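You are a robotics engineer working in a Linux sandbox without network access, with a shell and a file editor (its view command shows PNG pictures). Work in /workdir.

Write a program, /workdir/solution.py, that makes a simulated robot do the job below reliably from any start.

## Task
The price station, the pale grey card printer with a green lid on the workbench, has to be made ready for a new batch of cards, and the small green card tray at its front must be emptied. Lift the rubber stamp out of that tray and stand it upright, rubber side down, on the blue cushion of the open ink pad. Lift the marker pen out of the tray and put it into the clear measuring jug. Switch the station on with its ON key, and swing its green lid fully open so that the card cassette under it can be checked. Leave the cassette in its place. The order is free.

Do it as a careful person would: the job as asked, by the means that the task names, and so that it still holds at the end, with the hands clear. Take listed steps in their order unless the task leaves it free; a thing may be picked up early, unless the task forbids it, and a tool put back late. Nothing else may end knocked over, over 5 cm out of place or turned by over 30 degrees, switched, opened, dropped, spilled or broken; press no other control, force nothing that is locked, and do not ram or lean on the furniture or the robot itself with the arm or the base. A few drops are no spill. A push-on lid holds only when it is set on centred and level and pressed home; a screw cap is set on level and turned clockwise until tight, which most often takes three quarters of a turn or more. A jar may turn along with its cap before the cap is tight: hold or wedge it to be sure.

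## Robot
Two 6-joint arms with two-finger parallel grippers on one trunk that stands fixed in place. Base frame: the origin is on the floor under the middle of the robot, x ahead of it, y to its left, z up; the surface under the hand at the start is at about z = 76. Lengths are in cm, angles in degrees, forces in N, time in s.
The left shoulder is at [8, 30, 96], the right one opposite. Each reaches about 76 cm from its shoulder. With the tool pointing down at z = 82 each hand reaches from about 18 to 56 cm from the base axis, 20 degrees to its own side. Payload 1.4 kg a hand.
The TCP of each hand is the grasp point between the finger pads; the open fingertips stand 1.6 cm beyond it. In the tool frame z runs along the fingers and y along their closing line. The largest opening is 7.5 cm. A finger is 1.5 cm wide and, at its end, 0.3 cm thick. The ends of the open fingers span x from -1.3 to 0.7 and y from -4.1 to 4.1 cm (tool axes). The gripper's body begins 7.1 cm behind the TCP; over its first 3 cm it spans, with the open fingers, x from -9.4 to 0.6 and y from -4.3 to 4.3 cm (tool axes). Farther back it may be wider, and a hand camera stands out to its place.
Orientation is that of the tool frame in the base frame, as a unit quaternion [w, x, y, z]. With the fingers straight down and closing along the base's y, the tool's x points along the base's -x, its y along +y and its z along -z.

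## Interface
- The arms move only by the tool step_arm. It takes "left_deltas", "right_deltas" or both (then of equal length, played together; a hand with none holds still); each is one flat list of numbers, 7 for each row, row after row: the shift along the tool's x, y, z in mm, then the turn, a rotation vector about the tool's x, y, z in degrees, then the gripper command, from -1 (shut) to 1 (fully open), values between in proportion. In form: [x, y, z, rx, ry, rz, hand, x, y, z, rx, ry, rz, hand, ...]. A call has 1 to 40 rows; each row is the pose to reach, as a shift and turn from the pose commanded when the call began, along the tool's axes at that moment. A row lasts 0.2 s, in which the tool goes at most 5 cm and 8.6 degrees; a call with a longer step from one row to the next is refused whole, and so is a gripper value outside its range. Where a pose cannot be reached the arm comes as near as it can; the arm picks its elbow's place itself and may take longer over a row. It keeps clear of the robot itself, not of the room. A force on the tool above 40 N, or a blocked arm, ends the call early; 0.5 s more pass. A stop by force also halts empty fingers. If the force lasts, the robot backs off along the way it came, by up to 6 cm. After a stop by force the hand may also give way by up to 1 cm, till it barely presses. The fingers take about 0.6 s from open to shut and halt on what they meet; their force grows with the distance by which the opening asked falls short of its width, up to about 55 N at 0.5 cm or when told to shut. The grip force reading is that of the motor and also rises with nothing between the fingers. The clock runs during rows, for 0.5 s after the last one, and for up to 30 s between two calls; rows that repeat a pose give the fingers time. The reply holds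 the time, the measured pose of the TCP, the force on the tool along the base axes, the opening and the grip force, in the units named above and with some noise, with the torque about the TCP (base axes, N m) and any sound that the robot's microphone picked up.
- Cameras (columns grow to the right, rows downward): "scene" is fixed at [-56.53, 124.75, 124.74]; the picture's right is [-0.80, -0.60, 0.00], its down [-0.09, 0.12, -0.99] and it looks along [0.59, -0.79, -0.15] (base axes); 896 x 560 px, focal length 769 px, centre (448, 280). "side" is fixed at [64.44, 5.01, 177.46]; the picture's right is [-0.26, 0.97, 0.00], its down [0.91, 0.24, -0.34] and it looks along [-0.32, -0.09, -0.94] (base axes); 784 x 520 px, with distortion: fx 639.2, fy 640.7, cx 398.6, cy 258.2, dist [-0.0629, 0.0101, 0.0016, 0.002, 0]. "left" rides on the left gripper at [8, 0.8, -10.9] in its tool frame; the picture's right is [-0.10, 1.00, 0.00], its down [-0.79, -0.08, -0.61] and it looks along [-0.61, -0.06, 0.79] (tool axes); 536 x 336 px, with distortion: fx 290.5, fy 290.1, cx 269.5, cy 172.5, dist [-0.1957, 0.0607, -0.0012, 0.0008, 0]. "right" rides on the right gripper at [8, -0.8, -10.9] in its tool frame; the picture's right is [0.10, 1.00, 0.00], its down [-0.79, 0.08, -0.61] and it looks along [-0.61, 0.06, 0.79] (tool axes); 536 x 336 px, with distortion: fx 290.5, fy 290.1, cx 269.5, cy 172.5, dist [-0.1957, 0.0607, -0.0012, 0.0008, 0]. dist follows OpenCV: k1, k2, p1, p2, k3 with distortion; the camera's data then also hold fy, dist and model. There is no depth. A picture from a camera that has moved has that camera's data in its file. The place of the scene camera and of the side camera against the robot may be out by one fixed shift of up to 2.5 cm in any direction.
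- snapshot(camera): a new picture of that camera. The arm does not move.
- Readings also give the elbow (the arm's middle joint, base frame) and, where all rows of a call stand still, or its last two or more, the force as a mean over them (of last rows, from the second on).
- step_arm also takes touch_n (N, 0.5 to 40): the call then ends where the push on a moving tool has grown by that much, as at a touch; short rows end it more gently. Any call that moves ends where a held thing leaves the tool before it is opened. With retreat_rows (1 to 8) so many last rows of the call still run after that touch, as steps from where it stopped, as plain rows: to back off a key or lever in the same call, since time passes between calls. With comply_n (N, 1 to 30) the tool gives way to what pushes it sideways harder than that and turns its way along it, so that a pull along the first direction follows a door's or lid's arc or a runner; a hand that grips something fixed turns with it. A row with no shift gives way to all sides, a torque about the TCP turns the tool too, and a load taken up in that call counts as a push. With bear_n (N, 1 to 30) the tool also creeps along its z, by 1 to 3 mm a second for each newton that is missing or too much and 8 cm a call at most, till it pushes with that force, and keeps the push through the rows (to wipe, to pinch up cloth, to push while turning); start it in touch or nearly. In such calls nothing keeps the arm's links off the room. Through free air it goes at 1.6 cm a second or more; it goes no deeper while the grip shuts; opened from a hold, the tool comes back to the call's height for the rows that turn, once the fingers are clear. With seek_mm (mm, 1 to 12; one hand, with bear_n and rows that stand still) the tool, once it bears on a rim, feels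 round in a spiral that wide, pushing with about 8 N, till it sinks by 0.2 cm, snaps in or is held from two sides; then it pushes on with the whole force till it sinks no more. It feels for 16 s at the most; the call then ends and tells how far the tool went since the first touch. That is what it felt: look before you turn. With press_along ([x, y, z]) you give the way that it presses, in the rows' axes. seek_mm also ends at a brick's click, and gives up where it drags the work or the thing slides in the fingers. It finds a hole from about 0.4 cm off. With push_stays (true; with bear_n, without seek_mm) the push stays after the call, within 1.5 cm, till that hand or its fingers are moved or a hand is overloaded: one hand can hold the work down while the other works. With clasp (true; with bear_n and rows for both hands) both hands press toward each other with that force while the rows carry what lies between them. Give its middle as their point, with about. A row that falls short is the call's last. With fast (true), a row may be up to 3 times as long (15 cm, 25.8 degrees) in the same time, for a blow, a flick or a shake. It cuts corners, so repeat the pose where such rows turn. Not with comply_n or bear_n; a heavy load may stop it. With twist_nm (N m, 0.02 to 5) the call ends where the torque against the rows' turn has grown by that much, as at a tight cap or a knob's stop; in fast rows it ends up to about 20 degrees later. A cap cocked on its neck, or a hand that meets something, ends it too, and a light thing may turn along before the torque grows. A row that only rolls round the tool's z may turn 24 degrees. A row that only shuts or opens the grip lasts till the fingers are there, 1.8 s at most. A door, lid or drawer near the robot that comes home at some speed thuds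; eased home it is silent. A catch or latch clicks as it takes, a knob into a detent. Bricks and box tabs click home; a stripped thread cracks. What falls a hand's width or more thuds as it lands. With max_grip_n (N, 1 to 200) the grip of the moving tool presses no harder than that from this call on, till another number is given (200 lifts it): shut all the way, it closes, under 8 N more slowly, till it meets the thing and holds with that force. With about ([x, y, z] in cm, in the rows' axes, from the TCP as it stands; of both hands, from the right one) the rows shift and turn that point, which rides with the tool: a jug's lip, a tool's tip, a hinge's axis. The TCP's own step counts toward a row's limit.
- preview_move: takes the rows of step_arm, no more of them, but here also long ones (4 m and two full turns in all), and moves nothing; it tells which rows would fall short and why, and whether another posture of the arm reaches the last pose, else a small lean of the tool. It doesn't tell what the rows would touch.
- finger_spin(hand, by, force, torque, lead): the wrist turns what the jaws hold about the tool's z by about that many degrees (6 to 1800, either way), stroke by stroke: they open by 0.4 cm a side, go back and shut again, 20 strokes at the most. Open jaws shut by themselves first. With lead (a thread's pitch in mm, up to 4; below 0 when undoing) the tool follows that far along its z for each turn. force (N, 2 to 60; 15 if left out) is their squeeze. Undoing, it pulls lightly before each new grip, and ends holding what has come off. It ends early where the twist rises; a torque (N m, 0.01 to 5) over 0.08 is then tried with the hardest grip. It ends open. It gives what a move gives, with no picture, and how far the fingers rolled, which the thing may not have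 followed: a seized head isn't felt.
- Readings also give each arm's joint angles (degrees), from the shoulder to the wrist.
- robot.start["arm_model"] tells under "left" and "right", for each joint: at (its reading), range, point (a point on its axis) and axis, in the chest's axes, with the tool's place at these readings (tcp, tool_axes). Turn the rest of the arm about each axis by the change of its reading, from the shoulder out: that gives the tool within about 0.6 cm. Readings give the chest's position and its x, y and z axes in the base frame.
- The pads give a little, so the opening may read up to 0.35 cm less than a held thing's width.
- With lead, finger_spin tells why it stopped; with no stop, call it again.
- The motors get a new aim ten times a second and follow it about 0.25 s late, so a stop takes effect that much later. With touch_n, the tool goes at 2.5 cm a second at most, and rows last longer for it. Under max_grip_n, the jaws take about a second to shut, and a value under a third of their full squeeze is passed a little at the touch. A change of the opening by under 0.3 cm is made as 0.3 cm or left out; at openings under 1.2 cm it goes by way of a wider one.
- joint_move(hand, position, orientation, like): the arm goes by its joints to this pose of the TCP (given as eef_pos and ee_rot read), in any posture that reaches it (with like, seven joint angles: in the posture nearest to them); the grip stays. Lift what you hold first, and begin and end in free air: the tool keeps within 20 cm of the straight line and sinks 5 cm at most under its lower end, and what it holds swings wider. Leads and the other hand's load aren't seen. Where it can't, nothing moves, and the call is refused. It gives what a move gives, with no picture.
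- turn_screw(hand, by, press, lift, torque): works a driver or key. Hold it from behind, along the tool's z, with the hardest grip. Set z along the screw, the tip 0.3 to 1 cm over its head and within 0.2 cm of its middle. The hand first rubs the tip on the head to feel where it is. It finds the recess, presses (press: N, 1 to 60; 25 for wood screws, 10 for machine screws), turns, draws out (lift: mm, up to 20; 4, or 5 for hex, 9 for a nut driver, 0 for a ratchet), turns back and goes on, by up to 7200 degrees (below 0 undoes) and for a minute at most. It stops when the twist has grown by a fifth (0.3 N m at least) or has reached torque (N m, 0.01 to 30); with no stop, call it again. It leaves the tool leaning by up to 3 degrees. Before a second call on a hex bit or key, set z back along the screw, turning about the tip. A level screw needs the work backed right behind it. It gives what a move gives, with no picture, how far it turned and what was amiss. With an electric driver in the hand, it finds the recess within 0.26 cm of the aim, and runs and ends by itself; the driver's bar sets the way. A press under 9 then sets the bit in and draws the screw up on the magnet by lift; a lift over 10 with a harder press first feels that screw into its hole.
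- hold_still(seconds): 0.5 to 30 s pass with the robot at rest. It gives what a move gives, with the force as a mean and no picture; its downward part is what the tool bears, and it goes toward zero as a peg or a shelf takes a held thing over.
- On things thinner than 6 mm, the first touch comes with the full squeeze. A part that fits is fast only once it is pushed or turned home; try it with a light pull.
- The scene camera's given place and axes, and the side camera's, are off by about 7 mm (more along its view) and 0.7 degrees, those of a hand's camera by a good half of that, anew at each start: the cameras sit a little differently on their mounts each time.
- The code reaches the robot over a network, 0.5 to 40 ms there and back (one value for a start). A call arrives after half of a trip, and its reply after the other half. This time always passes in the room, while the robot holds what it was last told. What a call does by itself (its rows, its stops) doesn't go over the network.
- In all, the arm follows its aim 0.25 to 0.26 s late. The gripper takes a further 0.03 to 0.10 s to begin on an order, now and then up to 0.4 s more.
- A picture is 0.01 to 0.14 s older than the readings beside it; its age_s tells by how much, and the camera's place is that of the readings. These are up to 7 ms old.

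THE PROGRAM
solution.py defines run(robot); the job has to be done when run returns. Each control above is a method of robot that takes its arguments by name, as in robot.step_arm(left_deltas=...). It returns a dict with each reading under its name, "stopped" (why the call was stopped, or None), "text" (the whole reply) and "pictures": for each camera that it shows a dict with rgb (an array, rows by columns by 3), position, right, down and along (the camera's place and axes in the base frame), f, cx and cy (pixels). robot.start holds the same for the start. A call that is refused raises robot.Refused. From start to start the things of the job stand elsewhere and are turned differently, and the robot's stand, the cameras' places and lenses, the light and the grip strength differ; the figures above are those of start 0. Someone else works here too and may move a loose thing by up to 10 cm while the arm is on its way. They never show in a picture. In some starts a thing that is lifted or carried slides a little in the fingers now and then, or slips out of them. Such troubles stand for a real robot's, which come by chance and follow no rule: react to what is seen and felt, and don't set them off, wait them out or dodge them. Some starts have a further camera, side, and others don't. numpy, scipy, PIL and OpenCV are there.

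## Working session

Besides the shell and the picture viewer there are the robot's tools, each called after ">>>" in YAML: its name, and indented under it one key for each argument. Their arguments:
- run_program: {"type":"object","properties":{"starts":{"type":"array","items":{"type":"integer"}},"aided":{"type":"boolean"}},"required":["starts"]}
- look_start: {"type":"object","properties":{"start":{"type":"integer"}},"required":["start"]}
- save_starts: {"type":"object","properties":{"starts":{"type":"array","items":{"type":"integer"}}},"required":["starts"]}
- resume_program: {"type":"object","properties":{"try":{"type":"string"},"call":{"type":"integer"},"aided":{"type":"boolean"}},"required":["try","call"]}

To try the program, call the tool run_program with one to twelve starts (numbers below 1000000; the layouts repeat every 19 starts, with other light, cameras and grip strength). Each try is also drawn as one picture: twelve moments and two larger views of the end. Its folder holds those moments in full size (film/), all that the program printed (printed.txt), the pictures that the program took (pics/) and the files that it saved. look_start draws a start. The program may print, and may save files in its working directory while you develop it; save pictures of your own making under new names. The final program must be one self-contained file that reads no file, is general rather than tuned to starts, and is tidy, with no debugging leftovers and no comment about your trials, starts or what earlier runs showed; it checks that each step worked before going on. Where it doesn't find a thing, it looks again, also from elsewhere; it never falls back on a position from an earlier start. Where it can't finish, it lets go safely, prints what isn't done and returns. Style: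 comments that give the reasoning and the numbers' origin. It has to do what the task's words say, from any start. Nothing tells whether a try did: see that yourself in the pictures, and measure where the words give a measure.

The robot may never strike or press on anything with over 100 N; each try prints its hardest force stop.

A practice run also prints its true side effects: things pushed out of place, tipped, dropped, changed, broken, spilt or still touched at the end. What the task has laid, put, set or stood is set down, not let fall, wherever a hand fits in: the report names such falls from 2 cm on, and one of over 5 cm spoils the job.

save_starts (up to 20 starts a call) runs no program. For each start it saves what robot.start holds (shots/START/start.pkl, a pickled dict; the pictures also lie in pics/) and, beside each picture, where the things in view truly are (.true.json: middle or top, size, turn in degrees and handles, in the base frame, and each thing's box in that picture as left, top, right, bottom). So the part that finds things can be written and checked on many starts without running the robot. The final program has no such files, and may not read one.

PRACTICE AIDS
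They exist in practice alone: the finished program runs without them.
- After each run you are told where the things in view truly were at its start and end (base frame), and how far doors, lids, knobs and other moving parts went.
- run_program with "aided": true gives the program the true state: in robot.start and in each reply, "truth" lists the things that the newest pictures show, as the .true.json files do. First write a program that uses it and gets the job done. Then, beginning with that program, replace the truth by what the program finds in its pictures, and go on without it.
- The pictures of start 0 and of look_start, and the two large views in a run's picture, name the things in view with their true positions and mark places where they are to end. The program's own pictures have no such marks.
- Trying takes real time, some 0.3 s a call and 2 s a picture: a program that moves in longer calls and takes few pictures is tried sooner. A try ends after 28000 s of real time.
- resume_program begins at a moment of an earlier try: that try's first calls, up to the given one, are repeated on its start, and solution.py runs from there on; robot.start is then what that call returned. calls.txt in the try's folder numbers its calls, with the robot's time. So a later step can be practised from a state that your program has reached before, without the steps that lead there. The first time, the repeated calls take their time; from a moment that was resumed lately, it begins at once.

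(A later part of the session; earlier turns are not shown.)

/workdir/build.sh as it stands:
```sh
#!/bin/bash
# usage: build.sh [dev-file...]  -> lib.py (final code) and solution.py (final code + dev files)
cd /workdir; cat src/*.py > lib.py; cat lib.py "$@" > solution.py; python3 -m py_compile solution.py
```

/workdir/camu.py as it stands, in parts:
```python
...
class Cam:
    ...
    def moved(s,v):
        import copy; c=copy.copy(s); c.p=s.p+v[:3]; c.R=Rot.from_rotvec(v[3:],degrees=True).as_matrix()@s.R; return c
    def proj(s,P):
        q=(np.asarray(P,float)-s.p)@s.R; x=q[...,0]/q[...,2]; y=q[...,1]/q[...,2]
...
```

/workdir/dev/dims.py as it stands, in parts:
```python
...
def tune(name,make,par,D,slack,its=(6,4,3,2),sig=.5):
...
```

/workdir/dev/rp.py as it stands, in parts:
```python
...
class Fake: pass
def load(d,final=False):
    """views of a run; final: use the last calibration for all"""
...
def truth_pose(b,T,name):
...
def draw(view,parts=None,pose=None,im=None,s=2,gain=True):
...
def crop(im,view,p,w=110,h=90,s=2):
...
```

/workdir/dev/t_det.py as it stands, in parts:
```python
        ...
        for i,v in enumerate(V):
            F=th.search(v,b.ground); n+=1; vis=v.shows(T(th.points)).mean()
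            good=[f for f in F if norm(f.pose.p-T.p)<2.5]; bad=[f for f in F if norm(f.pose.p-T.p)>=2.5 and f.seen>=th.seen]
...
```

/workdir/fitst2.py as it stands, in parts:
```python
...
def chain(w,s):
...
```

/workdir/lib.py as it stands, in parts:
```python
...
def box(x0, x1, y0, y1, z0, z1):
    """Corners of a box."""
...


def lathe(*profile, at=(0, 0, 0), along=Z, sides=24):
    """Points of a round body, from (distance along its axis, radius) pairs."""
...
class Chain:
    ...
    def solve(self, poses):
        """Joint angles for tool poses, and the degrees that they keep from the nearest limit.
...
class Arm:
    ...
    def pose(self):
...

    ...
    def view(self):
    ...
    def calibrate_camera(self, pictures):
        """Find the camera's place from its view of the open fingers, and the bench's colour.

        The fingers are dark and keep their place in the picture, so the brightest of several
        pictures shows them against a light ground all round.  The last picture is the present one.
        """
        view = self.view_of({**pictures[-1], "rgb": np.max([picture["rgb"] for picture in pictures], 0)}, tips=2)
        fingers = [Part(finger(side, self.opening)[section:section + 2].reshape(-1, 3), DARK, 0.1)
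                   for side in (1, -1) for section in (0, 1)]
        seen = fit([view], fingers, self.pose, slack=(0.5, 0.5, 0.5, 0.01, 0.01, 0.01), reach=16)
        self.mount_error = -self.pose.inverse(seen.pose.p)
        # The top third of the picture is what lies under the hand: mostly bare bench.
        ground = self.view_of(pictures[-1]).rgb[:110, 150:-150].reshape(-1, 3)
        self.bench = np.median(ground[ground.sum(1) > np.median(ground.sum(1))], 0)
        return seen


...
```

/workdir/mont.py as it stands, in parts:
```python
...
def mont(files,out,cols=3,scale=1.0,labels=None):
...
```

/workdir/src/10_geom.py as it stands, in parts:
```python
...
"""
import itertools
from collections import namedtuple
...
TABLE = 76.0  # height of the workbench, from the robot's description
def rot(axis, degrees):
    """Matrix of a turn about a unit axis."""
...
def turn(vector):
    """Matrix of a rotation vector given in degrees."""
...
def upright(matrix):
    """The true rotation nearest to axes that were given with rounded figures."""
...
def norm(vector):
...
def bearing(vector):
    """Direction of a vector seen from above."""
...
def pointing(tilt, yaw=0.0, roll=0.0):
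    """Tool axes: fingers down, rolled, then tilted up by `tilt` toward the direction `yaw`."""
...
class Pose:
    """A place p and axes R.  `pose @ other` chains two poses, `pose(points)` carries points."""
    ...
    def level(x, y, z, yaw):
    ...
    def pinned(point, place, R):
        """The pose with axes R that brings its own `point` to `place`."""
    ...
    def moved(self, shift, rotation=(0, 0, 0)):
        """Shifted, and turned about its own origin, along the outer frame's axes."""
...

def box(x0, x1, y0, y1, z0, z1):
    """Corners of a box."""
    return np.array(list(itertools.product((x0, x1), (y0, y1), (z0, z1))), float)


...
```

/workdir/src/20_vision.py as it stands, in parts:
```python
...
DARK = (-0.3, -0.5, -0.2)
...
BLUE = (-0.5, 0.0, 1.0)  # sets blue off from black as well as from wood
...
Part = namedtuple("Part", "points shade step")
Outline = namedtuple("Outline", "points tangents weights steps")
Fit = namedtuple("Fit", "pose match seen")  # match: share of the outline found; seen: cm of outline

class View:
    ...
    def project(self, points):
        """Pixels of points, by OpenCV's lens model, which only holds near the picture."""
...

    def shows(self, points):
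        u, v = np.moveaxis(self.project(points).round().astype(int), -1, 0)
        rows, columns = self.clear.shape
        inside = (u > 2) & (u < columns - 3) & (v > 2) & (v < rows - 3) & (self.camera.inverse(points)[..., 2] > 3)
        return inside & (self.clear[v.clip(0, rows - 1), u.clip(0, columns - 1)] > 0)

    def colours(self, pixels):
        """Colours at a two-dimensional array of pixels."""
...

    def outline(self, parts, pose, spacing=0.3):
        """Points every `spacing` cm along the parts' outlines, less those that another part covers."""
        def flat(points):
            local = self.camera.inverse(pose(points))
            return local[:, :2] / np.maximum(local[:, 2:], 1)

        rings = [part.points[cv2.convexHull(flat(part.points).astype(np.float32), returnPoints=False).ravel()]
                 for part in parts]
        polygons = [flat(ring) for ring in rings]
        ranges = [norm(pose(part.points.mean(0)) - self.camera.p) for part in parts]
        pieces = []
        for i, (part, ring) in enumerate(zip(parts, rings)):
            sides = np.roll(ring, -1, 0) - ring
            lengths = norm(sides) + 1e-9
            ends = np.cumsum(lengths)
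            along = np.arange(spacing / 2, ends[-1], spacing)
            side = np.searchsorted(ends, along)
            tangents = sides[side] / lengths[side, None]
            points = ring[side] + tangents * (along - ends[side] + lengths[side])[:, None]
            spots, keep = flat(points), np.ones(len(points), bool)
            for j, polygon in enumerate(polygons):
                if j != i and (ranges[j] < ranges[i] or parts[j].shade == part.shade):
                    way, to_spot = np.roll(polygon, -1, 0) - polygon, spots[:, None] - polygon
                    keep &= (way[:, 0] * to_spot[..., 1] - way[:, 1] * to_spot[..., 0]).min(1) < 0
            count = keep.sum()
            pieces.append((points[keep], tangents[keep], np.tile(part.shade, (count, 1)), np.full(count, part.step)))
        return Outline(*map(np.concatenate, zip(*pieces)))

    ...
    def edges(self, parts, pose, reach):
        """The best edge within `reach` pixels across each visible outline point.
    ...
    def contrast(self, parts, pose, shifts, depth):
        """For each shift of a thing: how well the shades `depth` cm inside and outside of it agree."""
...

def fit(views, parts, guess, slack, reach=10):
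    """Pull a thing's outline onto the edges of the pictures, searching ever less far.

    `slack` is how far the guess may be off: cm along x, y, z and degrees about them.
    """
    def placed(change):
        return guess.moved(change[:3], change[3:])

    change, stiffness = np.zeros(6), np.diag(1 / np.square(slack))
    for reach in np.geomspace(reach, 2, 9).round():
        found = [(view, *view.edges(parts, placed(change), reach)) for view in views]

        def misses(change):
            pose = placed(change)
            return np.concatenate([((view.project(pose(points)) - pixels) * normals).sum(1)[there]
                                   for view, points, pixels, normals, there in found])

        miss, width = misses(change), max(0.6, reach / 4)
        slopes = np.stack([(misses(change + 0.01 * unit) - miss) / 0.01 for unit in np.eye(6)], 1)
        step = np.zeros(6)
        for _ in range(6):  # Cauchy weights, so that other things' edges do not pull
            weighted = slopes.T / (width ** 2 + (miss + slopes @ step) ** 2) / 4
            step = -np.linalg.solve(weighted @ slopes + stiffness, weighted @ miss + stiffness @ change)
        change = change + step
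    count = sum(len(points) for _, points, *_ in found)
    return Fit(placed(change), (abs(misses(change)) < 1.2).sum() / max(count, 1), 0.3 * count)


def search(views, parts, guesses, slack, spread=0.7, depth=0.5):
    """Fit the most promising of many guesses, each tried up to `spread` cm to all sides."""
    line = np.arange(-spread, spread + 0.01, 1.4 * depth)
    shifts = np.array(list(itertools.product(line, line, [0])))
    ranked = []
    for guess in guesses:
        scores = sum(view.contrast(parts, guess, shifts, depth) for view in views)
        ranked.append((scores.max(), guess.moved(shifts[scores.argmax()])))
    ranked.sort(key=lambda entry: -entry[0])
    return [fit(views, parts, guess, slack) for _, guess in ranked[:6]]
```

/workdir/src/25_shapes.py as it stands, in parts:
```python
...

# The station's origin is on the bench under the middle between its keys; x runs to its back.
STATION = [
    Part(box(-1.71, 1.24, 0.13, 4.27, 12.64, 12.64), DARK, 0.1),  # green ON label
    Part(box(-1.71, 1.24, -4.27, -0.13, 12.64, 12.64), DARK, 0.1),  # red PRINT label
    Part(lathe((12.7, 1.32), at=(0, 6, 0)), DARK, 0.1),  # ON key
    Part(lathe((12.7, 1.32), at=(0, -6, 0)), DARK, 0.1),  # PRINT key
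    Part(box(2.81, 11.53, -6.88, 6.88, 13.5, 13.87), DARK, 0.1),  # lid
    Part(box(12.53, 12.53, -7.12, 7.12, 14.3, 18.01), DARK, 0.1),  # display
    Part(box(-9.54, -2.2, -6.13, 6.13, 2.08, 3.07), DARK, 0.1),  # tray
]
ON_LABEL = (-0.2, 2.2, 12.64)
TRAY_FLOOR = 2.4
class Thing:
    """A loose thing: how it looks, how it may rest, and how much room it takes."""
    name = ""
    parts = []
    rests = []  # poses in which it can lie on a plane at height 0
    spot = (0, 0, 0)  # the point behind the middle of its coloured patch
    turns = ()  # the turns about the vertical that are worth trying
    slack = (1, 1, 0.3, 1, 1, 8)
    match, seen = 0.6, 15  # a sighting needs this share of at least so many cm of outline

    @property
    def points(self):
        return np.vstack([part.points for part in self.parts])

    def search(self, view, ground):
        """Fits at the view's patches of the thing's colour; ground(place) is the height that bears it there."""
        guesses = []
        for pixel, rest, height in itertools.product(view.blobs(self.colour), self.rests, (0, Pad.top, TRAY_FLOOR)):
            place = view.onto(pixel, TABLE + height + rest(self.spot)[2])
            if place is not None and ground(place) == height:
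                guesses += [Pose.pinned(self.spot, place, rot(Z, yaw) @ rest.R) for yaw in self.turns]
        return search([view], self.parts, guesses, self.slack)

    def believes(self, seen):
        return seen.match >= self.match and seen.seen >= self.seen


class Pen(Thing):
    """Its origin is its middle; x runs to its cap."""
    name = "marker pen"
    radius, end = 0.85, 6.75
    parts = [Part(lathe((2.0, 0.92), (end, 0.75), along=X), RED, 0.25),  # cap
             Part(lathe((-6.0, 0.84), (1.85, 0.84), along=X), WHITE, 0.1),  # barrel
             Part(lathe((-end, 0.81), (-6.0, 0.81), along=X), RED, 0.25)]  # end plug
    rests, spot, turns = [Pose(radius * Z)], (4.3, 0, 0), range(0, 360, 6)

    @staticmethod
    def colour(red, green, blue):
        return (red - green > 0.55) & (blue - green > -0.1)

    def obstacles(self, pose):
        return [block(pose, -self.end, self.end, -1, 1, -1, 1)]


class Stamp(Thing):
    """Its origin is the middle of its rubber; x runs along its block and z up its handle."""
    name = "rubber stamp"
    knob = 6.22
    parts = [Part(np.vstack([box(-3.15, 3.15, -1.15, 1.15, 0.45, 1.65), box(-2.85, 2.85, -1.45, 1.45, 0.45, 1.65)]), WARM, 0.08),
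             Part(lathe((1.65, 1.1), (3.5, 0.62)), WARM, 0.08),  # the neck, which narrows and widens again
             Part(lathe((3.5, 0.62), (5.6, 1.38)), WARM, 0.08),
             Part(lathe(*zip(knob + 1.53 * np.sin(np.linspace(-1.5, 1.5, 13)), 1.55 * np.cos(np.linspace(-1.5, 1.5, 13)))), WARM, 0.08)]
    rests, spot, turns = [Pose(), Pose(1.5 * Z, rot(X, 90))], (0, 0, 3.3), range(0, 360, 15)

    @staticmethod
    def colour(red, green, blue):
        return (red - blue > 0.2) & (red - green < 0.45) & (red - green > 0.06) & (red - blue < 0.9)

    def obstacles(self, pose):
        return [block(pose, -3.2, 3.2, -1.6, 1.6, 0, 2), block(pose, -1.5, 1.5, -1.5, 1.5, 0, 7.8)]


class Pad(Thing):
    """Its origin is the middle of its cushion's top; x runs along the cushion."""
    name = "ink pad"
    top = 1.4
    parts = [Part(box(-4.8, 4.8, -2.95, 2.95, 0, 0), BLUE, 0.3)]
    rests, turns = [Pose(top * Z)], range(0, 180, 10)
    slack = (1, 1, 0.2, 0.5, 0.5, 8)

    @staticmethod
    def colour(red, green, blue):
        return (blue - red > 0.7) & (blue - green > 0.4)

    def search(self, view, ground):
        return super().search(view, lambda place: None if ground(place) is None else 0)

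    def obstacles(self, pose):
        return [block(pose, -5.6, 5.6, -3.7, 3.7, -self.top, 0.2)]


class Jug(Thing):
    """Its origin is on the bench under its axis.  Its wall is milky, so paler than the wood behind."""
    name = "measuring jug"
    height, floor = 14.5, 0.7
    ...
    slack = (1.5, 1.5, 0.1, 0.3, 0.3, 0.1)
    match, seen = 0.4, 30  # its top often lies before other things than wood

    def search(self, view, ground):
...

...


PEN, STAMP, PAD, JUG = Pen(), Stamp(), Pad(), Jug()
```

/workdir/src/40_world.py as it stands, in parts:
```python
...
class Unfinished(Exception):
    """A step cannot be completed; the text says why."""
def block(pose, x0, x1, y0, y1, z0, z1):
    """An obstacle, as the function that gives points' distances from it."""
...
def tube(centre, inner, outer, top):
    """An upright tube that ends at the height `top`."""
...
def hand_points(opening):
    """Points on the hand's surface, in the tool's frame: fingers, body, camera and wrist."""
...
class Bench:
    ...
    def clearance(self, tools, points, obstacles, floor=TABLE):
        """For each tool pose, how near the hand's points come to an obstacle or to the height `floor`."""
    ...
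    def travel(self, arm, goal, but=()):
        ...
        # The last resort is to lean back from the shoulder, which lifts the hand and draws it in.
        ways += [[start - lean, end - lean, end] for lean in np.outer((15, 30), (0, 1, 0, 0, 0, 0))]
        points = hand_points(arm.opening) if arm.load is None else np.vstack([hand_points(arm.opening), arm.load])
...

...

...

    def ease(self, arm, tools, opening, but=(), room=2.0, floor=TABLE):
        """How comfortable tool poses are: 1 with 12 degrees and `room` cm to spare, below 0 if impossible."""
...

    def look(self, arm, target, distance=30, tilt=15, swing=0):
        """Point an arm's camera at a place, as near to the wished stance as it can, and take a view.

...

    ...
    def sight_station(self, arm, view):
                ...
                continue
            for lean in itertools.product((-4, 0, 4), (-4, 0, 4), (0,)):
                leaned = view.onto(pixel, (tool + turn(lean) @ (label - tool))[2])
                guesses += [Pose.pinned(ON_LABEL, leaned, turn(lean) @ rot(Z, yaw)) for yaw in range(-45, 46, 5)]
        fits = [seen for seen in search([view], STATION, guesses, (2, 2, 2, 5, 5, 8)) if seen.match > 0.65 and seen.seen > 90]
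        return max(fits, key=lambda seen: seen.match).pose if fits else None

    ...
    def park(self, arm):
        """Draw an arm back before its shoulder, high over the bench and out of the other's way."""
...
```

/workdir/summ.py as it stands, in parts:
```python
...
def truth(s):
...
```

```bash
cd /workdir/dev; cat > a.py <<'E'
from dims import *
R={s:load(f'006_start{s}',True) for s in(1,3,5,8,13,18)}
ims=[]
for s,i in[(1,15),(8,9),(18,11),(8,0)]:
    b,V=R[s]; v=V[i]; T=truth_pose(b,V[-1].truth,'jug'); F=JUG.search(v,b.ground); print([(f.pose.p.round(),round(f.match,2),round(f.seen)) for f in F][:3],T.p,JUG.parts and v.contrast(JUG.parts,T,np.zeros((1,3)),.5))
    im=draw(v,JUG.parts,T,s=1); ims.append(draw(v,JUG.parts,F[0].pose,im,s=1))
for s,i in[(1,11),(5,13)]:
    b,V=R[s]; v=V[i]; F=PAD.search(v,b.ground); f=max(F,key=lambda f:f.match); ims.append(cv2.resize(crop(draw(v,PAD.parts,f.pose,s=4),v,f.pose.p,67,42,4),(536,336)))
mont(ims,'/workdir/v/a.png',3)
D=[(V[i],truth_pose(b,V[-1].truth,'pad')) for b,V in R.values() for i in(-2,)]
tune('pad',lambda p:[Part(box(-p.x,p.x,-p.y,p.y,0,0),BLUE,.3)],dict(x=4.8,y=2.9),D,np.array((.5,.5,.01,.3,.3,1)))
D=[(v,b.station) for b,V in R.values() for v in V[:6] if fit([v],STATION,b.station,(1,1,1,1,1,1)).match>.7]
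tune('st',lambda p:[Part(box(p.lx0,p.lx1,p.ly0,p.ly1,p.lz,p.lz),DARK,.1),Part(box(p.lx0,p.lx1,-p.ly1,-p.ly0,p.lz,p.lz),DARK,.1),Part(lathe((p.kz,p.kr),at=(0,6,0)),DARK,.1),Part(lathe((p.kz,p.kr),at=(0,-6,0)),DARK,.1),
 Part(box(p.dx0,p.dx1,-p.dy,p.dy,p.dz0,p.dz1),DARK,.1),Part(box(p.sx,p.sx,-p.sy,p.sy,p.sz0,p.sz1),DARK,.1),Part(box(p.tx,-2.2,-p.ty,p.ty,p.tz0,p.tz1),DARK,.1)],
 dict(lx0=-1.71,lx1=1.24,ly0=.13,ly1=4.27,lz=12.64,kz=12.7,kr=1.32,dx0=2.81,dx1=11.53,dy=6.88,dz0=13.5,dz1=13.87,sx=12.53,sy=7.12,sz0=14.3,sz1=18.01,tx=-9.54,ty=6.13,tz0=2.08,tz1=3.07),D,np.array((1,1,1,1,1,1)),sig=.1)
E
python3 a.py
```

```text
[(array([56., 32., 76.]), np.float64(0.37), 64), (array([56., 32., 76.]), np.float64(0.37), 64), (array([72., 17., 76.]), np.float64(0.28), 64)] [52.78 32.57 76.04] [0.25]
[(array([76., 19., 76.]), np.float64(0.26), 49), (array([82., 30., 76.]), np.float64(0.31), 64), (array([81., 46., 76.]), np.float64(0.22), 64)] [63.97 22.3  75.88] [0.25]
[(array([66.,  9., 76.]), np.float64(0.27), 64), (array([51., 18., 76.]), np.float64(0.24), 64), (array([66., 17., 76.]), np.float64(0.24), 55)] [52.77  4.4  75.99] [0.1]
[(array([64., 22., 76.]), np.float64(0.98), 36), (array([77., 12., 76.]), np.float64(0.57), 36), (array([80., 13., 76.]), np.float64(0.41), 38)] [63.97 22.3  75.88] [0.58]
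pad 6 med 0.1 {'x': 4.94, 'y': 3.08}
  mean [-0.13  0.2   0.06 -0.11  0.55 -0.34] sd [0.38 0.24 0.09 0.19 0.89 0.37]
st 34 med 0.2 {'lx0': -1.79, 'lx1': 1.15, 'ly0': 0.16, 'ly1': 4.27, 'lz': 12.71, 'kz': 12.64, 'kr': 1.29, 'dx0': 2.89, 'dx1': 11.47, 'dy': 6.91, 'dz0': 13.44, 'dz1': 13.85, 'sx': 12.53, 'sy': 7.12, 'sz0': 14.26, 'sz1': 17.94, 'tx': -9.55, 'ty': 5.98, 'tz0': 2.03, 'tz1': 3.79}
  mean [ 0.08  0.01 -0.02  0.05 -0.25 -0.1 ] sd [0.12 0.17 0.09 0.21 0.14 0.2 ]
```

View /workdir/v/a.png

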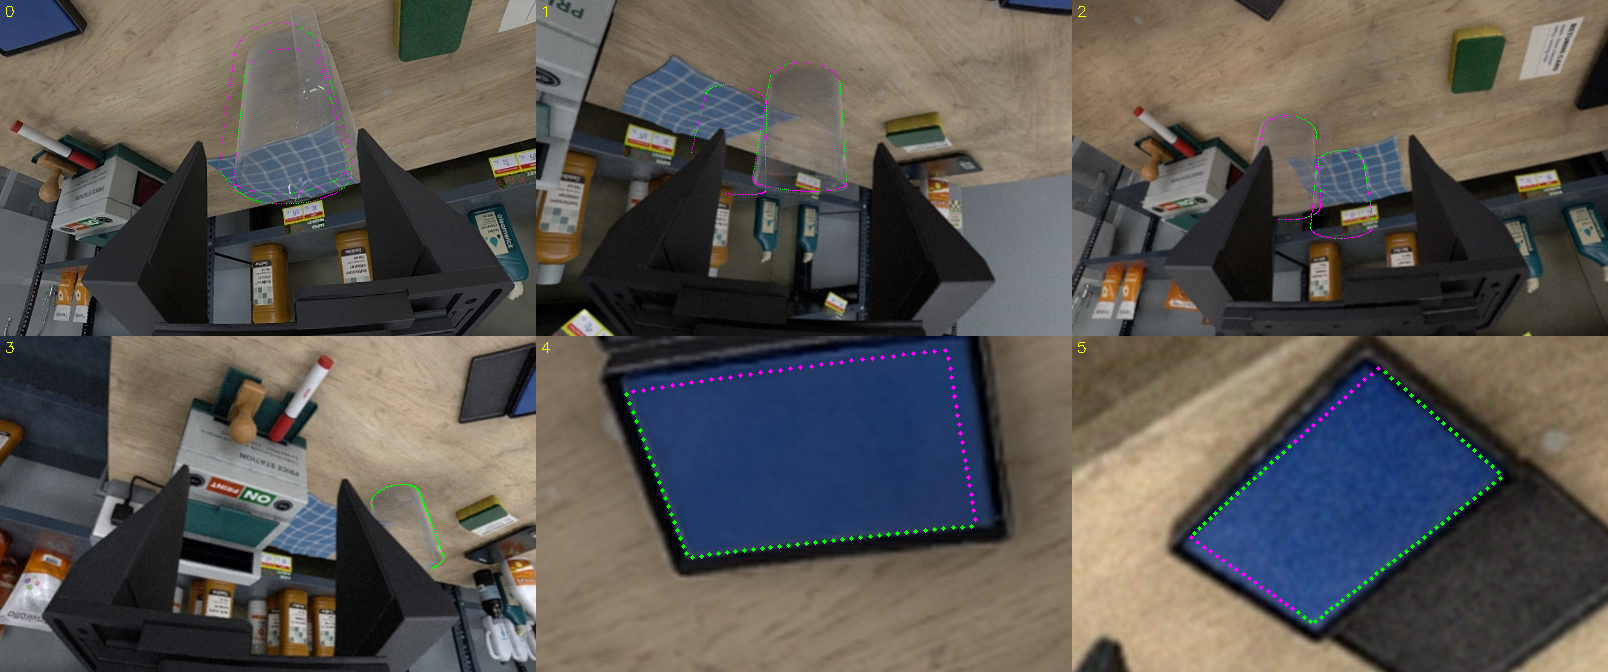

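```bash
cd /workdir && python3 - <<'E'
s=open('src/25_shapes.py').read()
s=s.replace("box(-4.8, 4.8, -2.95, 2.95, 0, 0)","box(-4.95, 4.95, -3.08, 3.08, 0, 0)")
s=s.replace("box(-1.71, 1.24, 0.13, 4.27, 12.64, 12.64)","box(-1.75, 1.2, 0.15, 4.27, 12.68, 12.68)").replace("box(-1.71, 1.24, -4.27, -0.13, 12.64, 12.64)","box(-1.75, 1.2, -4.27, -0.15, 12.68, 12.68)")
s=s.replace("lathe((12.7, 1.32)","lathe((12.65, 1.3)").replace("box(2.81, 11.53, -6.88, 6.88, 13.5, 13.87)","box(2.88, 11.5, -6.9, 6.9, 13.45, 13.85)").replace("14.3, 18.01","14.27, 17.96").replace("(-0.2, 2.2, 12.64)","(-0.3, 2.2, 12.68)")
s=s.replace('''    def believes(self, seen):''','''    def telling(self, view):
        """The part of a view in which the thing's outline can be told."""
        return view

    def believes(self, seen):''')
s=s.replace('''    match, seen = 0.4, 30  # its top often lies before other things than wood
''','''    match, seen = 0.6, 22

    def telling(self, view):
        """Only wood shows it: leave out what is far from the wood's colour or brightness."""
        red, green, blue = cv2.split(cv2.blur(np.log(view.rgb), (3, 3)))
        plain = (blue - red > -0.2) & (blue - red < 0.45) & (abs(red + blue - 2 * green) < 0.2)
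        light = green - np.median(green[(abs(blue - red) < 0.1) & (view.clear > 0)])
        return view.only(plain & (abs(light) < 0.5))
''')
s=s.replace("match, seen = 0.6, 15  #","match, seen = 0.65, 18  #")
open('src/25_shapes.py','w').write(s)
s=open('src/20_vision.py').read()
s=s.replace('''    def shows(self, points):''','''    def only(self, mask):
        """A copy that leaves out all but the inside of a mask."""
        other = copy.copy(self)
        other.clear = self.clear & cv2.erode(mask.astype(np.uint8), np.ones((5, 5)))
        return other

    def shows(self, points):''')
open('src/20_vision.py','w').write(s)
s=open('src/10_geom.py').read()
s=s.replace("import itertools","import copy\nimport itertools")
open('src/10_geom.py','w').write(s)
s=open('dev/t_det.py').read()
s=s.replace("F=th.search(v,b.ground)","F=th.search(th.telling(v),b.ground)")
open('dev/t_det.py','w').write(s)
E
./build.sh; cd dev; (python3 t_det.py pad > /tmp/1.txt &  python3 t_det.py jug > /tmp/2.txt; wait); cat /tmp/1.txt /tmp/2.txt
```

```text
pad t/view 0.1 TP 33 median 1.0 err mean [-0.13  0.    0.17 -0.19] sd [0.32 0.53 0.17 0.42] 
 low (0.17, 17, 5, 9) (0.54, 20, 18, 9) (0.84, 29, 18, 12) (0.87, 32, 1, 12) (0.89, 32, 18, 16) (0.94, 32, 18, 10) (0.95, 17, 13, 9) (0.99, 21, 8, 8) 
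 FP (0.61, 20, 13, 9, [40.0, 42.0, 77.0]) (0.49, 22, 18, 9, [25.0, 22.0, 77.0]) (0.43, 22, 13, 12, [41.0, 40.0, 77.0]) (0.37, 19, 8, 17, [36.0, -46.0, 77.0]) (0.36, 32, 18, 15, [36.0, -40.0, 77.0]) (0.36, 32, 3, 16, [16.0, -56.0, 77.0]) (0.34, 29, 3, 1, [69.0, 7.0, 77.0]) (0.33, 22, 18, 14, [80.0, 9.0, 77.0]) 
 MISS 
jug t/view 0.17 TP 69 median 0.86 err mean [-0.01 -0.04  0.05 19.85] sd [ 0.43  0.55  0.09 46.37] 
 low (0.49, 50, 1, 9) (0.59, 51, 18, 15) (0.6, 42, 8, 9) (0.67, 19, 18, 17) (0.67, 52, 5, 10) (0.67, 60, 13, 10) (0.68, 20, 13, 8) (0.71, 24, 13, 17) 
 FP (0.66, 23, 18, 2, [68.0, 22.0, 76.0]) (0.65, 23, 1, 12, [60.0, 34.0, 76.0]) (0.54, 23, 18, 7, [63.0, 17.0, 76.0]) (0.53, 24, 3, 12, [46.0, 20.0, 76.0]) (0.5, 25, 1, 1, [50.0, 29.0, 76.0]) (0.49, 40, 8, 15, [60.0, 27.0, 76.0]) (0.49, 28, 13, 13, [57.0, 14.0, 76.0]) (0.47, 32, 5, 13, [53.0, 17.0, 76.0]) 
 MISS 
```

```bash
cd /workdir
python3 - <<'E'
s=open('src/20_vision.py').read()
s=s.replace('''def fit(views, parts, guess, slack, reach=10):
    """Pull a thing's outline onto the edges of the pictures, searching ever less far.

    `slack` is how far the guess may be off: cm along x, y, z and degrees about them.
    """
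    def placed(change):
        return guess.moved(change[:3], change[3:])

''','''def fit(view, parts, guess, slack, reach=10, pivot=None):
    """Pull a thing's outline onto the edges of a picture, searching ever less far.

    `slack` is how far the guess may be off: cm along x, y, z and degrees about them.  These are the
    axes of `pivot`, or else the base's axes at the thing's origin.
    """
    def placed(change):
        return pivot @ Pose(change[:3], turn(change[3:])) @ pivot.inverse @ guess

    pivot = pivot or Pose(guess.p)
''')
a=s.index("        found = [(view, *view.edges"); b=s.index("        miss, width =")
s=s[:a]+'''        points, pixels, normals, there = view.edges(parts, placed(change), reach)

        def misses(change):
            return ((view.project(placed(change)(points)) - pixels) * normals).sum(1)[there]

'''+s[b:]
s=s.replace('''    count = sum(len(points) for _, points, *_ in found)
    return Fit(placed(change), (abs(misses(change)) < 1.2).sum() / max(count, 1), 0.3 * count)''','''    hits = (abs(misses(change)) < 1.2).sum()
    return Fit(placed(change), hits / max(len(points), 1), SPACING * hits)''')
s=s.replace('Fit = namedtuple("Fit", "pose match seen")  # match: share of the outline found; seen: cm of outline','Fit = namedtuple("Fit", "pose share length")  # how much of the visible outline was found, and how many cm\nSPACING = 0.3  # between the points of an outline')
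s=s.replace("spacing=0.3)","spacing=SPACING)")
s=s.replace("def search(views, parts","def search(view, parts").replace("scores = sum(view.contrast(parts, guess, shifts, depth) for view in views)","scores = view.contrast(parts, guess, shifts, depth)").replace("return [fit(views, parts","return [fit(view, parts")
open('src/20_vision.py','w').write(s)
import glob,re
for f in glob.glob('src/*.py')+['dev/dims.py']:
    s=open(f).read()
    s=s.replace("fit([view],","fit(view,").replace("search([view],","search(view,").replace("fit([v],","fit(v,")
    s=s.replace("seen.match > 0.65 and seen.seen > 90","seen.share > 0.65 and seen.length > 70").replace("seen.match >= self.match and seen.seen >= self.seen","seen.share >= self.share and seen.length >= self.length").replace("seen.match","seen.share")
    s=s.replace("match, seen = 0.65, 18  # a sighting needs this share of at least so many cm of outline","share, length = 0.65, 14  # a sighting needs this share of the visible outline, and so many cm of it").replace("match, seen = 0.6, 22","share, length = 0.55, 20")
    open(f,'w').write(s)
s=open('src/25_shapes.py').read()
s=s.replace('''        return [block(pose, -self.end, self.end, -1, 1, -1, 1)]
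''','''        return [block(pose, -self.end, self.end, -1, 1, -1, 1)]

    def grips(self, pose):
        """Across the barrel, with the lower corner of the fingertips 0.7 cm under its axis.

        Only a hand that holds one end, and leans toward the other, can stand it on the jug's floor.
        """
        stances = [(5.0, -33, 0), (5.0, -26, 0.1), (-3.0, 20, 0.05), (-3.0, 35, 0.1), (0, 15, 0), (0, 0, 0), (3.0, 10, 0.1)]
        return [(Pose.pinned(fingertip(tilt), (facing * along, 0, -0.7), pointing(tilt, 90 - 90 * facing)), cost)
                for facing in (1, -1) for along, tilt, cost in stances]
''').replace("    radius, end = 0.85, 6.75\n","    radius, end = 0.85, 6.75\n    opening = 4.5\n")
s=s.replace('''block(pose, -1.5, 1.5, -1.5, 1.5, 0, 7.8)]
''','''block(pose, -1.5, 1.5, -1.5, 1.5, 0, 7.8)]

    def grips(self, pose):
        """By the knob: from any side if it stands, and across the handle, clear of the bench, if it lies."""
        if lean(pose) < 45:
            return [(Pose.pinned((-0.5, 0, 0.1), self.knob * Z, pointing(tilt, yaw)), abs(tilt - 22) / 200)
                    for tilt in (8, 20, 32, 44) for yaw in range(0, 360, 12)]
        knob, handle = pose(self.knob * Z), bearing(pose.R[:, 2])
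        return [(pose.inverse @ Pose.pinned(fingertip(tilt), knob - 1.2 * Z, pointing(tilt, handle + yaw)), 0)
                for tilt in (-32, -22, 0, 20, 35) for yaw in (0, 180)]
''').replace("    knob = 6.22\n","    knob = 6.22\n    opening = 6.5\n")
s=s.replace('''# The station's origin is on''','''def fingertip(tilt):
    """The lowest corner of the fingertips of a hand tilted by so much."""
    return np.array([0.65 if tilt >= 0 else -0.5, 0, 1.6])


# The station's origin is on''')
s=s.replace('''    def believes(self, seen):''','''    def believes(self, seen):''')
open('src/25_shapes.py','w').write(s)
s=open('src/10_geom.py').read()
s=s.replace('''def box(x0''','''def lean(pose):
    """How far a pose's z axis is from upright."""
    return np.degrees(np.arccos(np.clip(pose.R[2, 2], -1, 1)))


def box(x0''')
open('src/10_geom.py','w').write(s)
s=open('src/40_world.py').read()
s=s.replace("for lean in np.outer","for back in np.outer").replace("[[start - lean, end - lean, end]","[[start - back, end - back, end]")
s=s.replace("for lean in itertools.product","for error in itertools.product").replace("turn(lean)","turn(error)").replace("leaned","place")
a=s.index("    def ease(self"); b=s.index("    def look(self")
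s=s[:a]+s[b:]
open('src/40_world.py','w').write(s)
E
cat > src/50_job.py <<'E'


# --------------------------------------------------------------------------------------------------
# Finding and moving the loose things
# --------------------------------------------------------------------------------------------------
Goal = namedtuple("Goal", "over final cost")  # a thing's pose before it is lowered, and after
Plan = namedtuple("Plan", "worth arm grip goals")  # grip: the tool's pose in the thing's frame
HOVER = 4.5  # a hand pauses this far over its work to look: the open fingertips then clear the knob


class Mover(Bench):

    def spot(self, thing, view):
        """Whether a view shows a thing; if so, its pose is noted."""
        view = thing.telling(view)
        fits = thing.search(view, self.ground)
        if thing in self.where:
            fits.append(fit(view, thing.parts, self.where[thing], thing.slack))
        fits = [seen for seen in fits if thing.believes(seen)]
        if fits:
            self.where[thing] = max(fits, key=lambda seen: seen.share ** 2 * seen.length).pose
        return bool(fits)

    def nearer_arm(self, place):
        return min(self.arms, key=lambda arm: norm(place - arm.chain.points[0]))

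    def make_way(self, arm):
        """Park the other arm, unless it is parked."""
        if self.other(arm).pose.p[0] > 32 or abs(self.other(arm).pose.p[1]) < 30:
            self.park(self.other(arm))

    def survey(self):
        """Views of the bench from one place after another, the likeliest first."""
        for arm, x, y, distance, tilt in [
                (self.left, 46, 18, 42, 10), (self.right, 38, -4, 38, 5), (self.left, 30, 18, 36, -5),
                (self.left, 46, 38, 40, 10), (self.right, 52, 8, 36, 15), (self.left, 42, -2, 34, 10),
                (self.right, 36, -20, 30, 0), (self.left, 60, 22, 34, 20), (self.left, 30, 42, 32, -5)]:
            self.make_way(arm)
            yield self.look(arm, np.array([x, y, TABLE + 2]), distance, tilt)

    def find(self, thing):
        """Look for a thing where it was last seen, and then all over the bench."""
        if thing in self.where:
            place = self.where[thing](thing.spot)
            arm = self.nearer_arm(place)
            self.make_way(arm)
            if self.spot(thing, self.look(arm, place, thing.distance)):
                return
        for view in self.survey():
            if self.spot(thing, view):
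                return
        raise Unfinished(f"the {thing.name} is nowhere to be seen")

    def clutter(self):
        """An obstacle that stands for all of the front of the bench that is not seen to be bare wood."""
        corner = np.array([10, -40])
        cells = np.dstack([*(np.indices((60, 90)) + corner[:, None, None]), np.full((60, 90), TABLE)])
        bare = np.zeros(cells.shape[:2], bool)
        for view in self.overviews:
            red, green, blue = np.moveaxis(np.log(cv2.blur(view.colours(view.project(cells)), (2, 2))), -1, 0)
            wood = view.shows(cells) & (abs(red - blue) < 0.15) & (abs(red - green) < 0.1)
            if wood.any():
                bare |= wood & (abs(green - np.median(green[wood])) < 0.6)
        # Closing the small gaps overlooks the stains and knots in the wood.
        bare = cv2.morphologyEx(bare.astype(np.uint8), cv2.MORPH_CLOSE, np.ones((3, 3)))
        room = cv2.distanceTransform(np.pad(bare[1:-1, 1:-1], 1), cv2.DIST_L2, 5)

        def distance(points):
            i, j = np.moveaxis((points[..., :2] - corner).round().astype(int).clip(0, (59, 89)), -1, 0)
            return np.hypot(room[i, j], (points[..., 2] - TABLE - 3).clip(0))  # flat things, up to a sponge's height
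        return distance

    def ease(self, arm, thing, over, final, extra=()):
        """How comfortable it is to lower the hand from each tool pose to its partner.

        1 means 12 degrees to the joints' limits and 1.5 cm to everything else; below 0 it is impossible.
        """
        points, obstacles = hand_points(thing.opening), self.obstacles(but=[thing]) + list(extra)
        ease = np.min([self.clearance(tools, points, obstacles, floor=0) for tools in (over, final)], 0) / 1.5
        body = points[points[:, 2] < -3]  # the fingertips are meant to come near the bench
        ease = np.minimum(ease, self.clearance(final, body, [], floor=TABLE) / 1.2).clip(max=1)
        for tools in (final, over):
            hopeful = np.flatnonzero(ease > 0)
            if len(hopeful):
                ease[hopeful] = np.minimum(ease[hopeful], arm.chain.solve([tools[i] for i in hopeful])[1] / 12)
        if JUG in self.where:
            # The clear handle cannot be seen well, so keep out of the whole ring that it may be in.
            handle = tube(self.where[JUG].p, 6, 10.2, TABLE + JUG.height - 1)
            ease -= 0.5 * (1 - self.clearance(final, points, [handle], floor=0) / 1.5).clip(0, 1)
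        return ease

    def worths(self, arm, thing, grips, goals, extra=()):
        """A table of how well an arm serves each goal (columns) with each grip (rows)."""
        pairs = list(itertools.product(grips, goals))
        ease = self.ease(arm, thing, [goal.over @ grip for grip, goal in pairs],
                         [goal.final @ grip for grip, goal in pairs], extra)
        return ease.reshape(len(grips), len(goals)) - [goal.cost for goal in goals]

    def plan(self, thing, goals):
        """Choose arm and grip to take a thing to a goal, or else to a bare place from which that can be done."""
        def resting(pose):
            return Goal(pose.moved(HOVER * Z), pose, 0)

        pose = self.where[thing]
        grips, costs = zip(*thing.grips(pose))
        take = {arm: self.worths(arm, thing, grips, [resting(pose)])[:, 0] - costs for arm in self.arms}
        give = {arm: self.worths(arm, thing, grips, goals).max(1) - costs for arm in self.arms}
        plans = [Plan(min(take[arm][i], give[arm][i]), arm, grip, None) for arm in self.arms for i, grip in enumerate(grips)]
        direct = max(plans, key=lambda plan: plan.worth)
        if direct.worth > 0.4:
            return direct

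        self.overviews = list(itertools.islice(self.survey(), 1, 3))
        clutter = self.clutter()
        rest = min(thing.rests, key=lambda rest: abs(lean(rest) - lean(pose)))
        places = [Pose.level(x, y, TABLE, yaw) @ rest
                  for x in range(22, 50, 3) for y in range(-24, 40, 3) for yaw in thing.turns[::3]]
        room = self.clearance(places, thing.corners, self.obstacles(but=[thing]) + [clutter], floor=0) / 4
        stops = [resting(places[i]) for i in np.argsort(-room, kind="stable")[:max(50, (room > 0.6).sum())]]
        room = np.sort(room)[::-1][:len(stops)].clip(max=1)

        def leg(merits):
            """For each stop, the worth of the best of the twelve best grips, with its arm and grip."""
            best = sorted(((merit, k, i) for k, arm in enumerate(self.arms) for i, merit in enumerate(merits[arm])), reverse=True)[:12]
            best = [entry for entry in best if entry[0] > min(0, best[0][0] - 0.01)]
            table = [np.minimum(merit, self.worths(self.arms[k], thing, [grips[i]], stops, [clutter])[0]) for merit, k, i in best]
            return np.max(table, 0), [(self.arms[best[row][1]], grips[best[row][2]]) for row in np.argmax(table, 0)]

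        (first, holds), (second, _) = leg(take), leg(give)
        detour = np.array([norm(stop.final.p - pose.p) for stop in stops])
        worth = np.min([first, second, room], 0) + 0.1 * (first + second + room) / 3 - detour / 500
        best = worth.argmax()
        relay = Plan(worth[best] - 0.1, *holds[best], [stops[best]])
        choice = max(direct, relay, key=lambda plan: plan.worth)
        if choice.worth < -0.3:
            raise Unfinished(f"no hand can get at the {thing.name} and take it where it belongs")
        return choice
E
python3 - <<'E'
s=open('/workdir/src/25_shapes.py').read()
s=s.replace('''    @property
    def points(self):
        return np.vstack([part.points for part in self.parts])
''','''    distance = 26  # from which a camera sees it well

    @property
    def points(self):
        return np.vstack([part.points for part in self.parts])

    @property
    def corners(self):
        """A few points that span it, for the question of where it has room."""
        low, high = self.points.min(0), self.points.max(0)
        return np.array(list(itertools.product(*np.linspace(low, high, 3).T)))
''').replace("and so many cm of it\n\n    distance","and so many cm of it\n    distance").replace("share, length = 0.55, 20\n","share, length = 0.55, 20\n    spot, distance = (0, 0, 5), 34\n")
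open('/workdir/src/25_shapes.py','w').write(s)
E
cat > src/60_steps.py <<'E'


class Job(Mover):

    def stamp_goals(self):
        """On the cushion's middle and along it; a turn of 10 degrees still leaves 1 cm on either side."""
        finals = [(self.where[PAD] @ Pose(R=rot(Z, flip + yaw)), abs(yaw) / 100) for flip in (0, 180) for yaw in (-10, 0, 10)]
        return [Goal(final.moved(3 * Z), final, cost) for final, cost in finals]

    def pen_goals(self):
        """Either end on the jug's floor, leaning away from the hand so that it sinks against the far wall."""
        jug, goals = self.where[JUG].p, []
        headings = {15 * round(bearing(jug - arm.chain.points[0]) / 15) + turned for arm in self.arms for turned in range(-30, 31, 15)}
        for heading, upper, (slant, gap, cost) in itertools.product(
                headings, (1, -1), [(20, 0, 0), (12, 0, 0.05), (4, 0, 0.1), (-5, 1, 0.4), (-12, 2, 0.55)]):
            def standing(slant, foot):
                R = rot(Z, heading) @ rot(Y, slant - 90) @ rot(Z, 90 - 90 * upper)
                return Pose.pinned(-upper * PEN.end * X, jug + rot(Z, heading) @ foot, R)

            # The foot is set back so that the hand, 11.5 cm up the pen, is 1.5 cm past the jug's axis.
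            back = np.clip(1.5 - 11.5 * np.sin(np.radians(slant)), -2.4, 2.4)
            final = standing(slant, (back, 0, JUG.floor + PEN.radius * np.sin(np.radians(abs(slant))) + gap))
            goals.append(Goal(standing(slant - 15, (0, 0, JUG.height + 2.5)), final, cost))
        return goals
E
./build.sh; cd dev; cat > t_plan.py <<'E'
from rp import *
from summ import truth
import os; os.chdir('/workdir')
def scene(s,jit=None):
    r=Fake(); r.start=pickle.load(open(f'/workdir/shots/{s}/start.pkl','rb')); b=Job(r); T=truth(s)
    b.station=Pose(np.r_[np.array(T['price station lid']['centre'][:2])-[6.8,0],76])
    for n,t in dict(pen=PEN,stamp=STAMP,pad=PAD,jug=JUG).items(): b.where[t]=truth_pose(b,T,n)
    c=T['ink pad']; case=Pose.level(*c['centre'],c['yaw']); K=b.station.p
    if jit is not None:
        d=np.r_[jit[1],0]; b.where[jit[0]]=b.where[jit[0]].moved(d)
        if jit[0] is PAD: case=case.moved(d)
    ob=[block(case,-5.5,5.5,-7.2,7.2,-9,99),block(Pose(K),-99,-34,-99,99,-9,99),block(Pose(K),-99,99,-99,-16,-9,99),block(Pose(K),-9,3,50,60,-9,99)]
    b.clutter=lambda:(lambda P:np.hypot(np.min([o(P) for o in ob],0).clip(0),(P[...,2]-TABLE-3).clip(0)))
    b.survey=lambda:iter([0,0,0])
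    return b
def show(b,th,goals):
    out=[]
    for _ in range(3):
        t=time.time()
        try: p=b.plan(th,goals())
        except Unfinished as e: out.append('FAIL'); break
        tool=b.where[th]@p.grip; tl=np.degrees(np.arcsin(-tool.R[2,0]))
        if p.goals is None:
            G=goals(); w=b.worths(p.arm,th,[p.grip],G)[0]; g=G[w.argmax()]; f=g.final@p.grip
            out.append(f'{p.arm.hand[0]} {p.worth:.2f} t{tl:.0f} GOAL t{np.degrees(np.arcsin(-f.R[2,0])):.0f} c{g.cost} {time.time()-t:.0f}s'); break
        b.where[th]=p.goals[0].final; out.append(f'{p.arm.hand[0]} {p.worth:.2f} t{tl:.0f} ->{b.where[th].p[:2].round()} y{b.where[th].yaw:.0f} {time.time()-t:.0f}s')
    return ' ; '.join(out)
if __name__=='__main__':
  for s in map(int,sys.argv[1:]):
    b=scene(s); a=show(b,PEN,b.pen_goals); del b.where[PEN]; print(s,'pen',a,'|| stamp',show(b,STAMP,b.stamp_goals),flush=True)
E
(python3 t_plan.py 0 1 2 3 4 5 6 7 8 9 > /tmp/1.txt 2>&1 & python3 t_plan.py 10 11 12 13 14 15 16 17 18 > /tmp/2.txt 2>&1; wait); cat /tmp/1.txt /tmp/2.txt
```

```text
0 pen r 0.69 t20 ->[40. -3.] y36 4s ; l 0.72 t-33 GOAL t37 c0 1s || stamp r 0.98 t20 GOAL t20 c0.0 0s
1 pen r 0.69 t20 ->[40. -3.] y72 3s ; l 0.72 t-33 GOAL t37 c0 1s || stamp r 0.98 t20 GOAL t20 c0.0 0s
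2 pen r 0.69 t20 ->[40. -9.] y72 4s ; l 0.72 t-33 GOAL t37 c0 1s || stamp r 0.89 t44 GOAL t44 c0.0 0s
3 pen l 0.64 t35 ->[40. -6.] y-126 3s ; l 0.72 t-33 GOAL t37 c0 1s || stamp r 0.98 t20 GOAL t20 c0.0 0s
4 pen r 0.69 t20 ->[40. -3.] y72 3s ; l 0.72 t-33 GOAL t37 c0 0s || stamp l 0.95 t32 GOAL t32 c0.0 0s
5 pen r 0.69 t20 ->[46. -6.] y18 3s ; l 0.72 t-33 GOAL t37 c0 1s || stamp r 0.98 t20 GOAL t20 c0.0 0s
6 pen r 0.65 t20 ->[31. 12.] y72 4s ; l 0.72 t-33 GOAL t37 c0 1s || stamp r 0.98 t20 GOAL t20 c0.0 0s
7 pen r 0.69 t20 ->[40. -9.] y72 3s ; l 0.72 t-33 GOAL t37 c0 1s || stamp r 0.95 t32 GOAL t32 c0.0 0s
8 pen r 0.69 t20 ->[46. -6.] y72 3s ; l 0.72 t-33 GOAL t37 c0 1s || stamp r 0.95 t32 GOAL t32 c0.0 0s
9 pen r 0.69 t20 ->[43. -6.] y36 4s ; l 0.72 t-33 GOAL t37 c0 1s || stamp r 0.59 t44 GOAL t44 c0.1 0s
10 pen r 0.69 t20 ->[ 40. -12.] y72 3s ; l 0.72 t-33 GOAL t37 c0 1s || stamp r 0.91 t32 GOAL t32 c0.0 0s
11 pen r 0.69 t20 ->[40. -6.] y36 6s ; l 0.72 t-33 GOAL t37 c0 1s || stamp r 0.98 t20 GOAL t20 c0.0 0s
12 pen r 0.68 t20 ->[ 34. -15.] y54 4s ; l 0.72 t-33 GOAL t37 c0 1s || stamp r 0.98 t20 GOAL t20 c0.0 0s
13 pen r 0.69 t20 ->[46. -6.] y18 3s ; l 0.72 t-33 GOAL t37 c0 1s || stamp r 0.95 t20 ->[43. -9.] y90 4s ; l 0.99 t20 GOAL t20 c0.0 0s
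14 pen r 0.69 t20 ->[ 40. -12.] y72 4s ; l 0.72 t-33 GOAL t37 c0 1s || stamp r 0.96 t20 ->[ 40. -12.] y90 5s ; l 0.99 t20 GOAL t20 c0.0 0s
15 pen r 0.69 t20 ->[40. -3.] y36 5s ; l 0.72 t-33 GOAL t37 c0 1s || stamp r 0.98 t20 GOAL t20 c0.0 0s
16 pen r 0.69 t20 ->[40. -9.] y72 3s ; l 0.72 t-33 GOAL t37 c0 1s || stamp r 0.89 t44 GOAL t44 c0.0 0s
17 pen r 0.69 t20 ->[40. -3.] y90 4s ; r 0.72 t-33 GOAL t37 c0 1s || stamp r 0.98 t20 GOAL t20 c0.0 0s
18 pen r 0.69 t20 ->[ 34. -15.] y90 7s ; r 0.72 t-33 GOAL t37 c0 1s || stamp r 0.98 t20 GOAL t20 c0.0 0s
```

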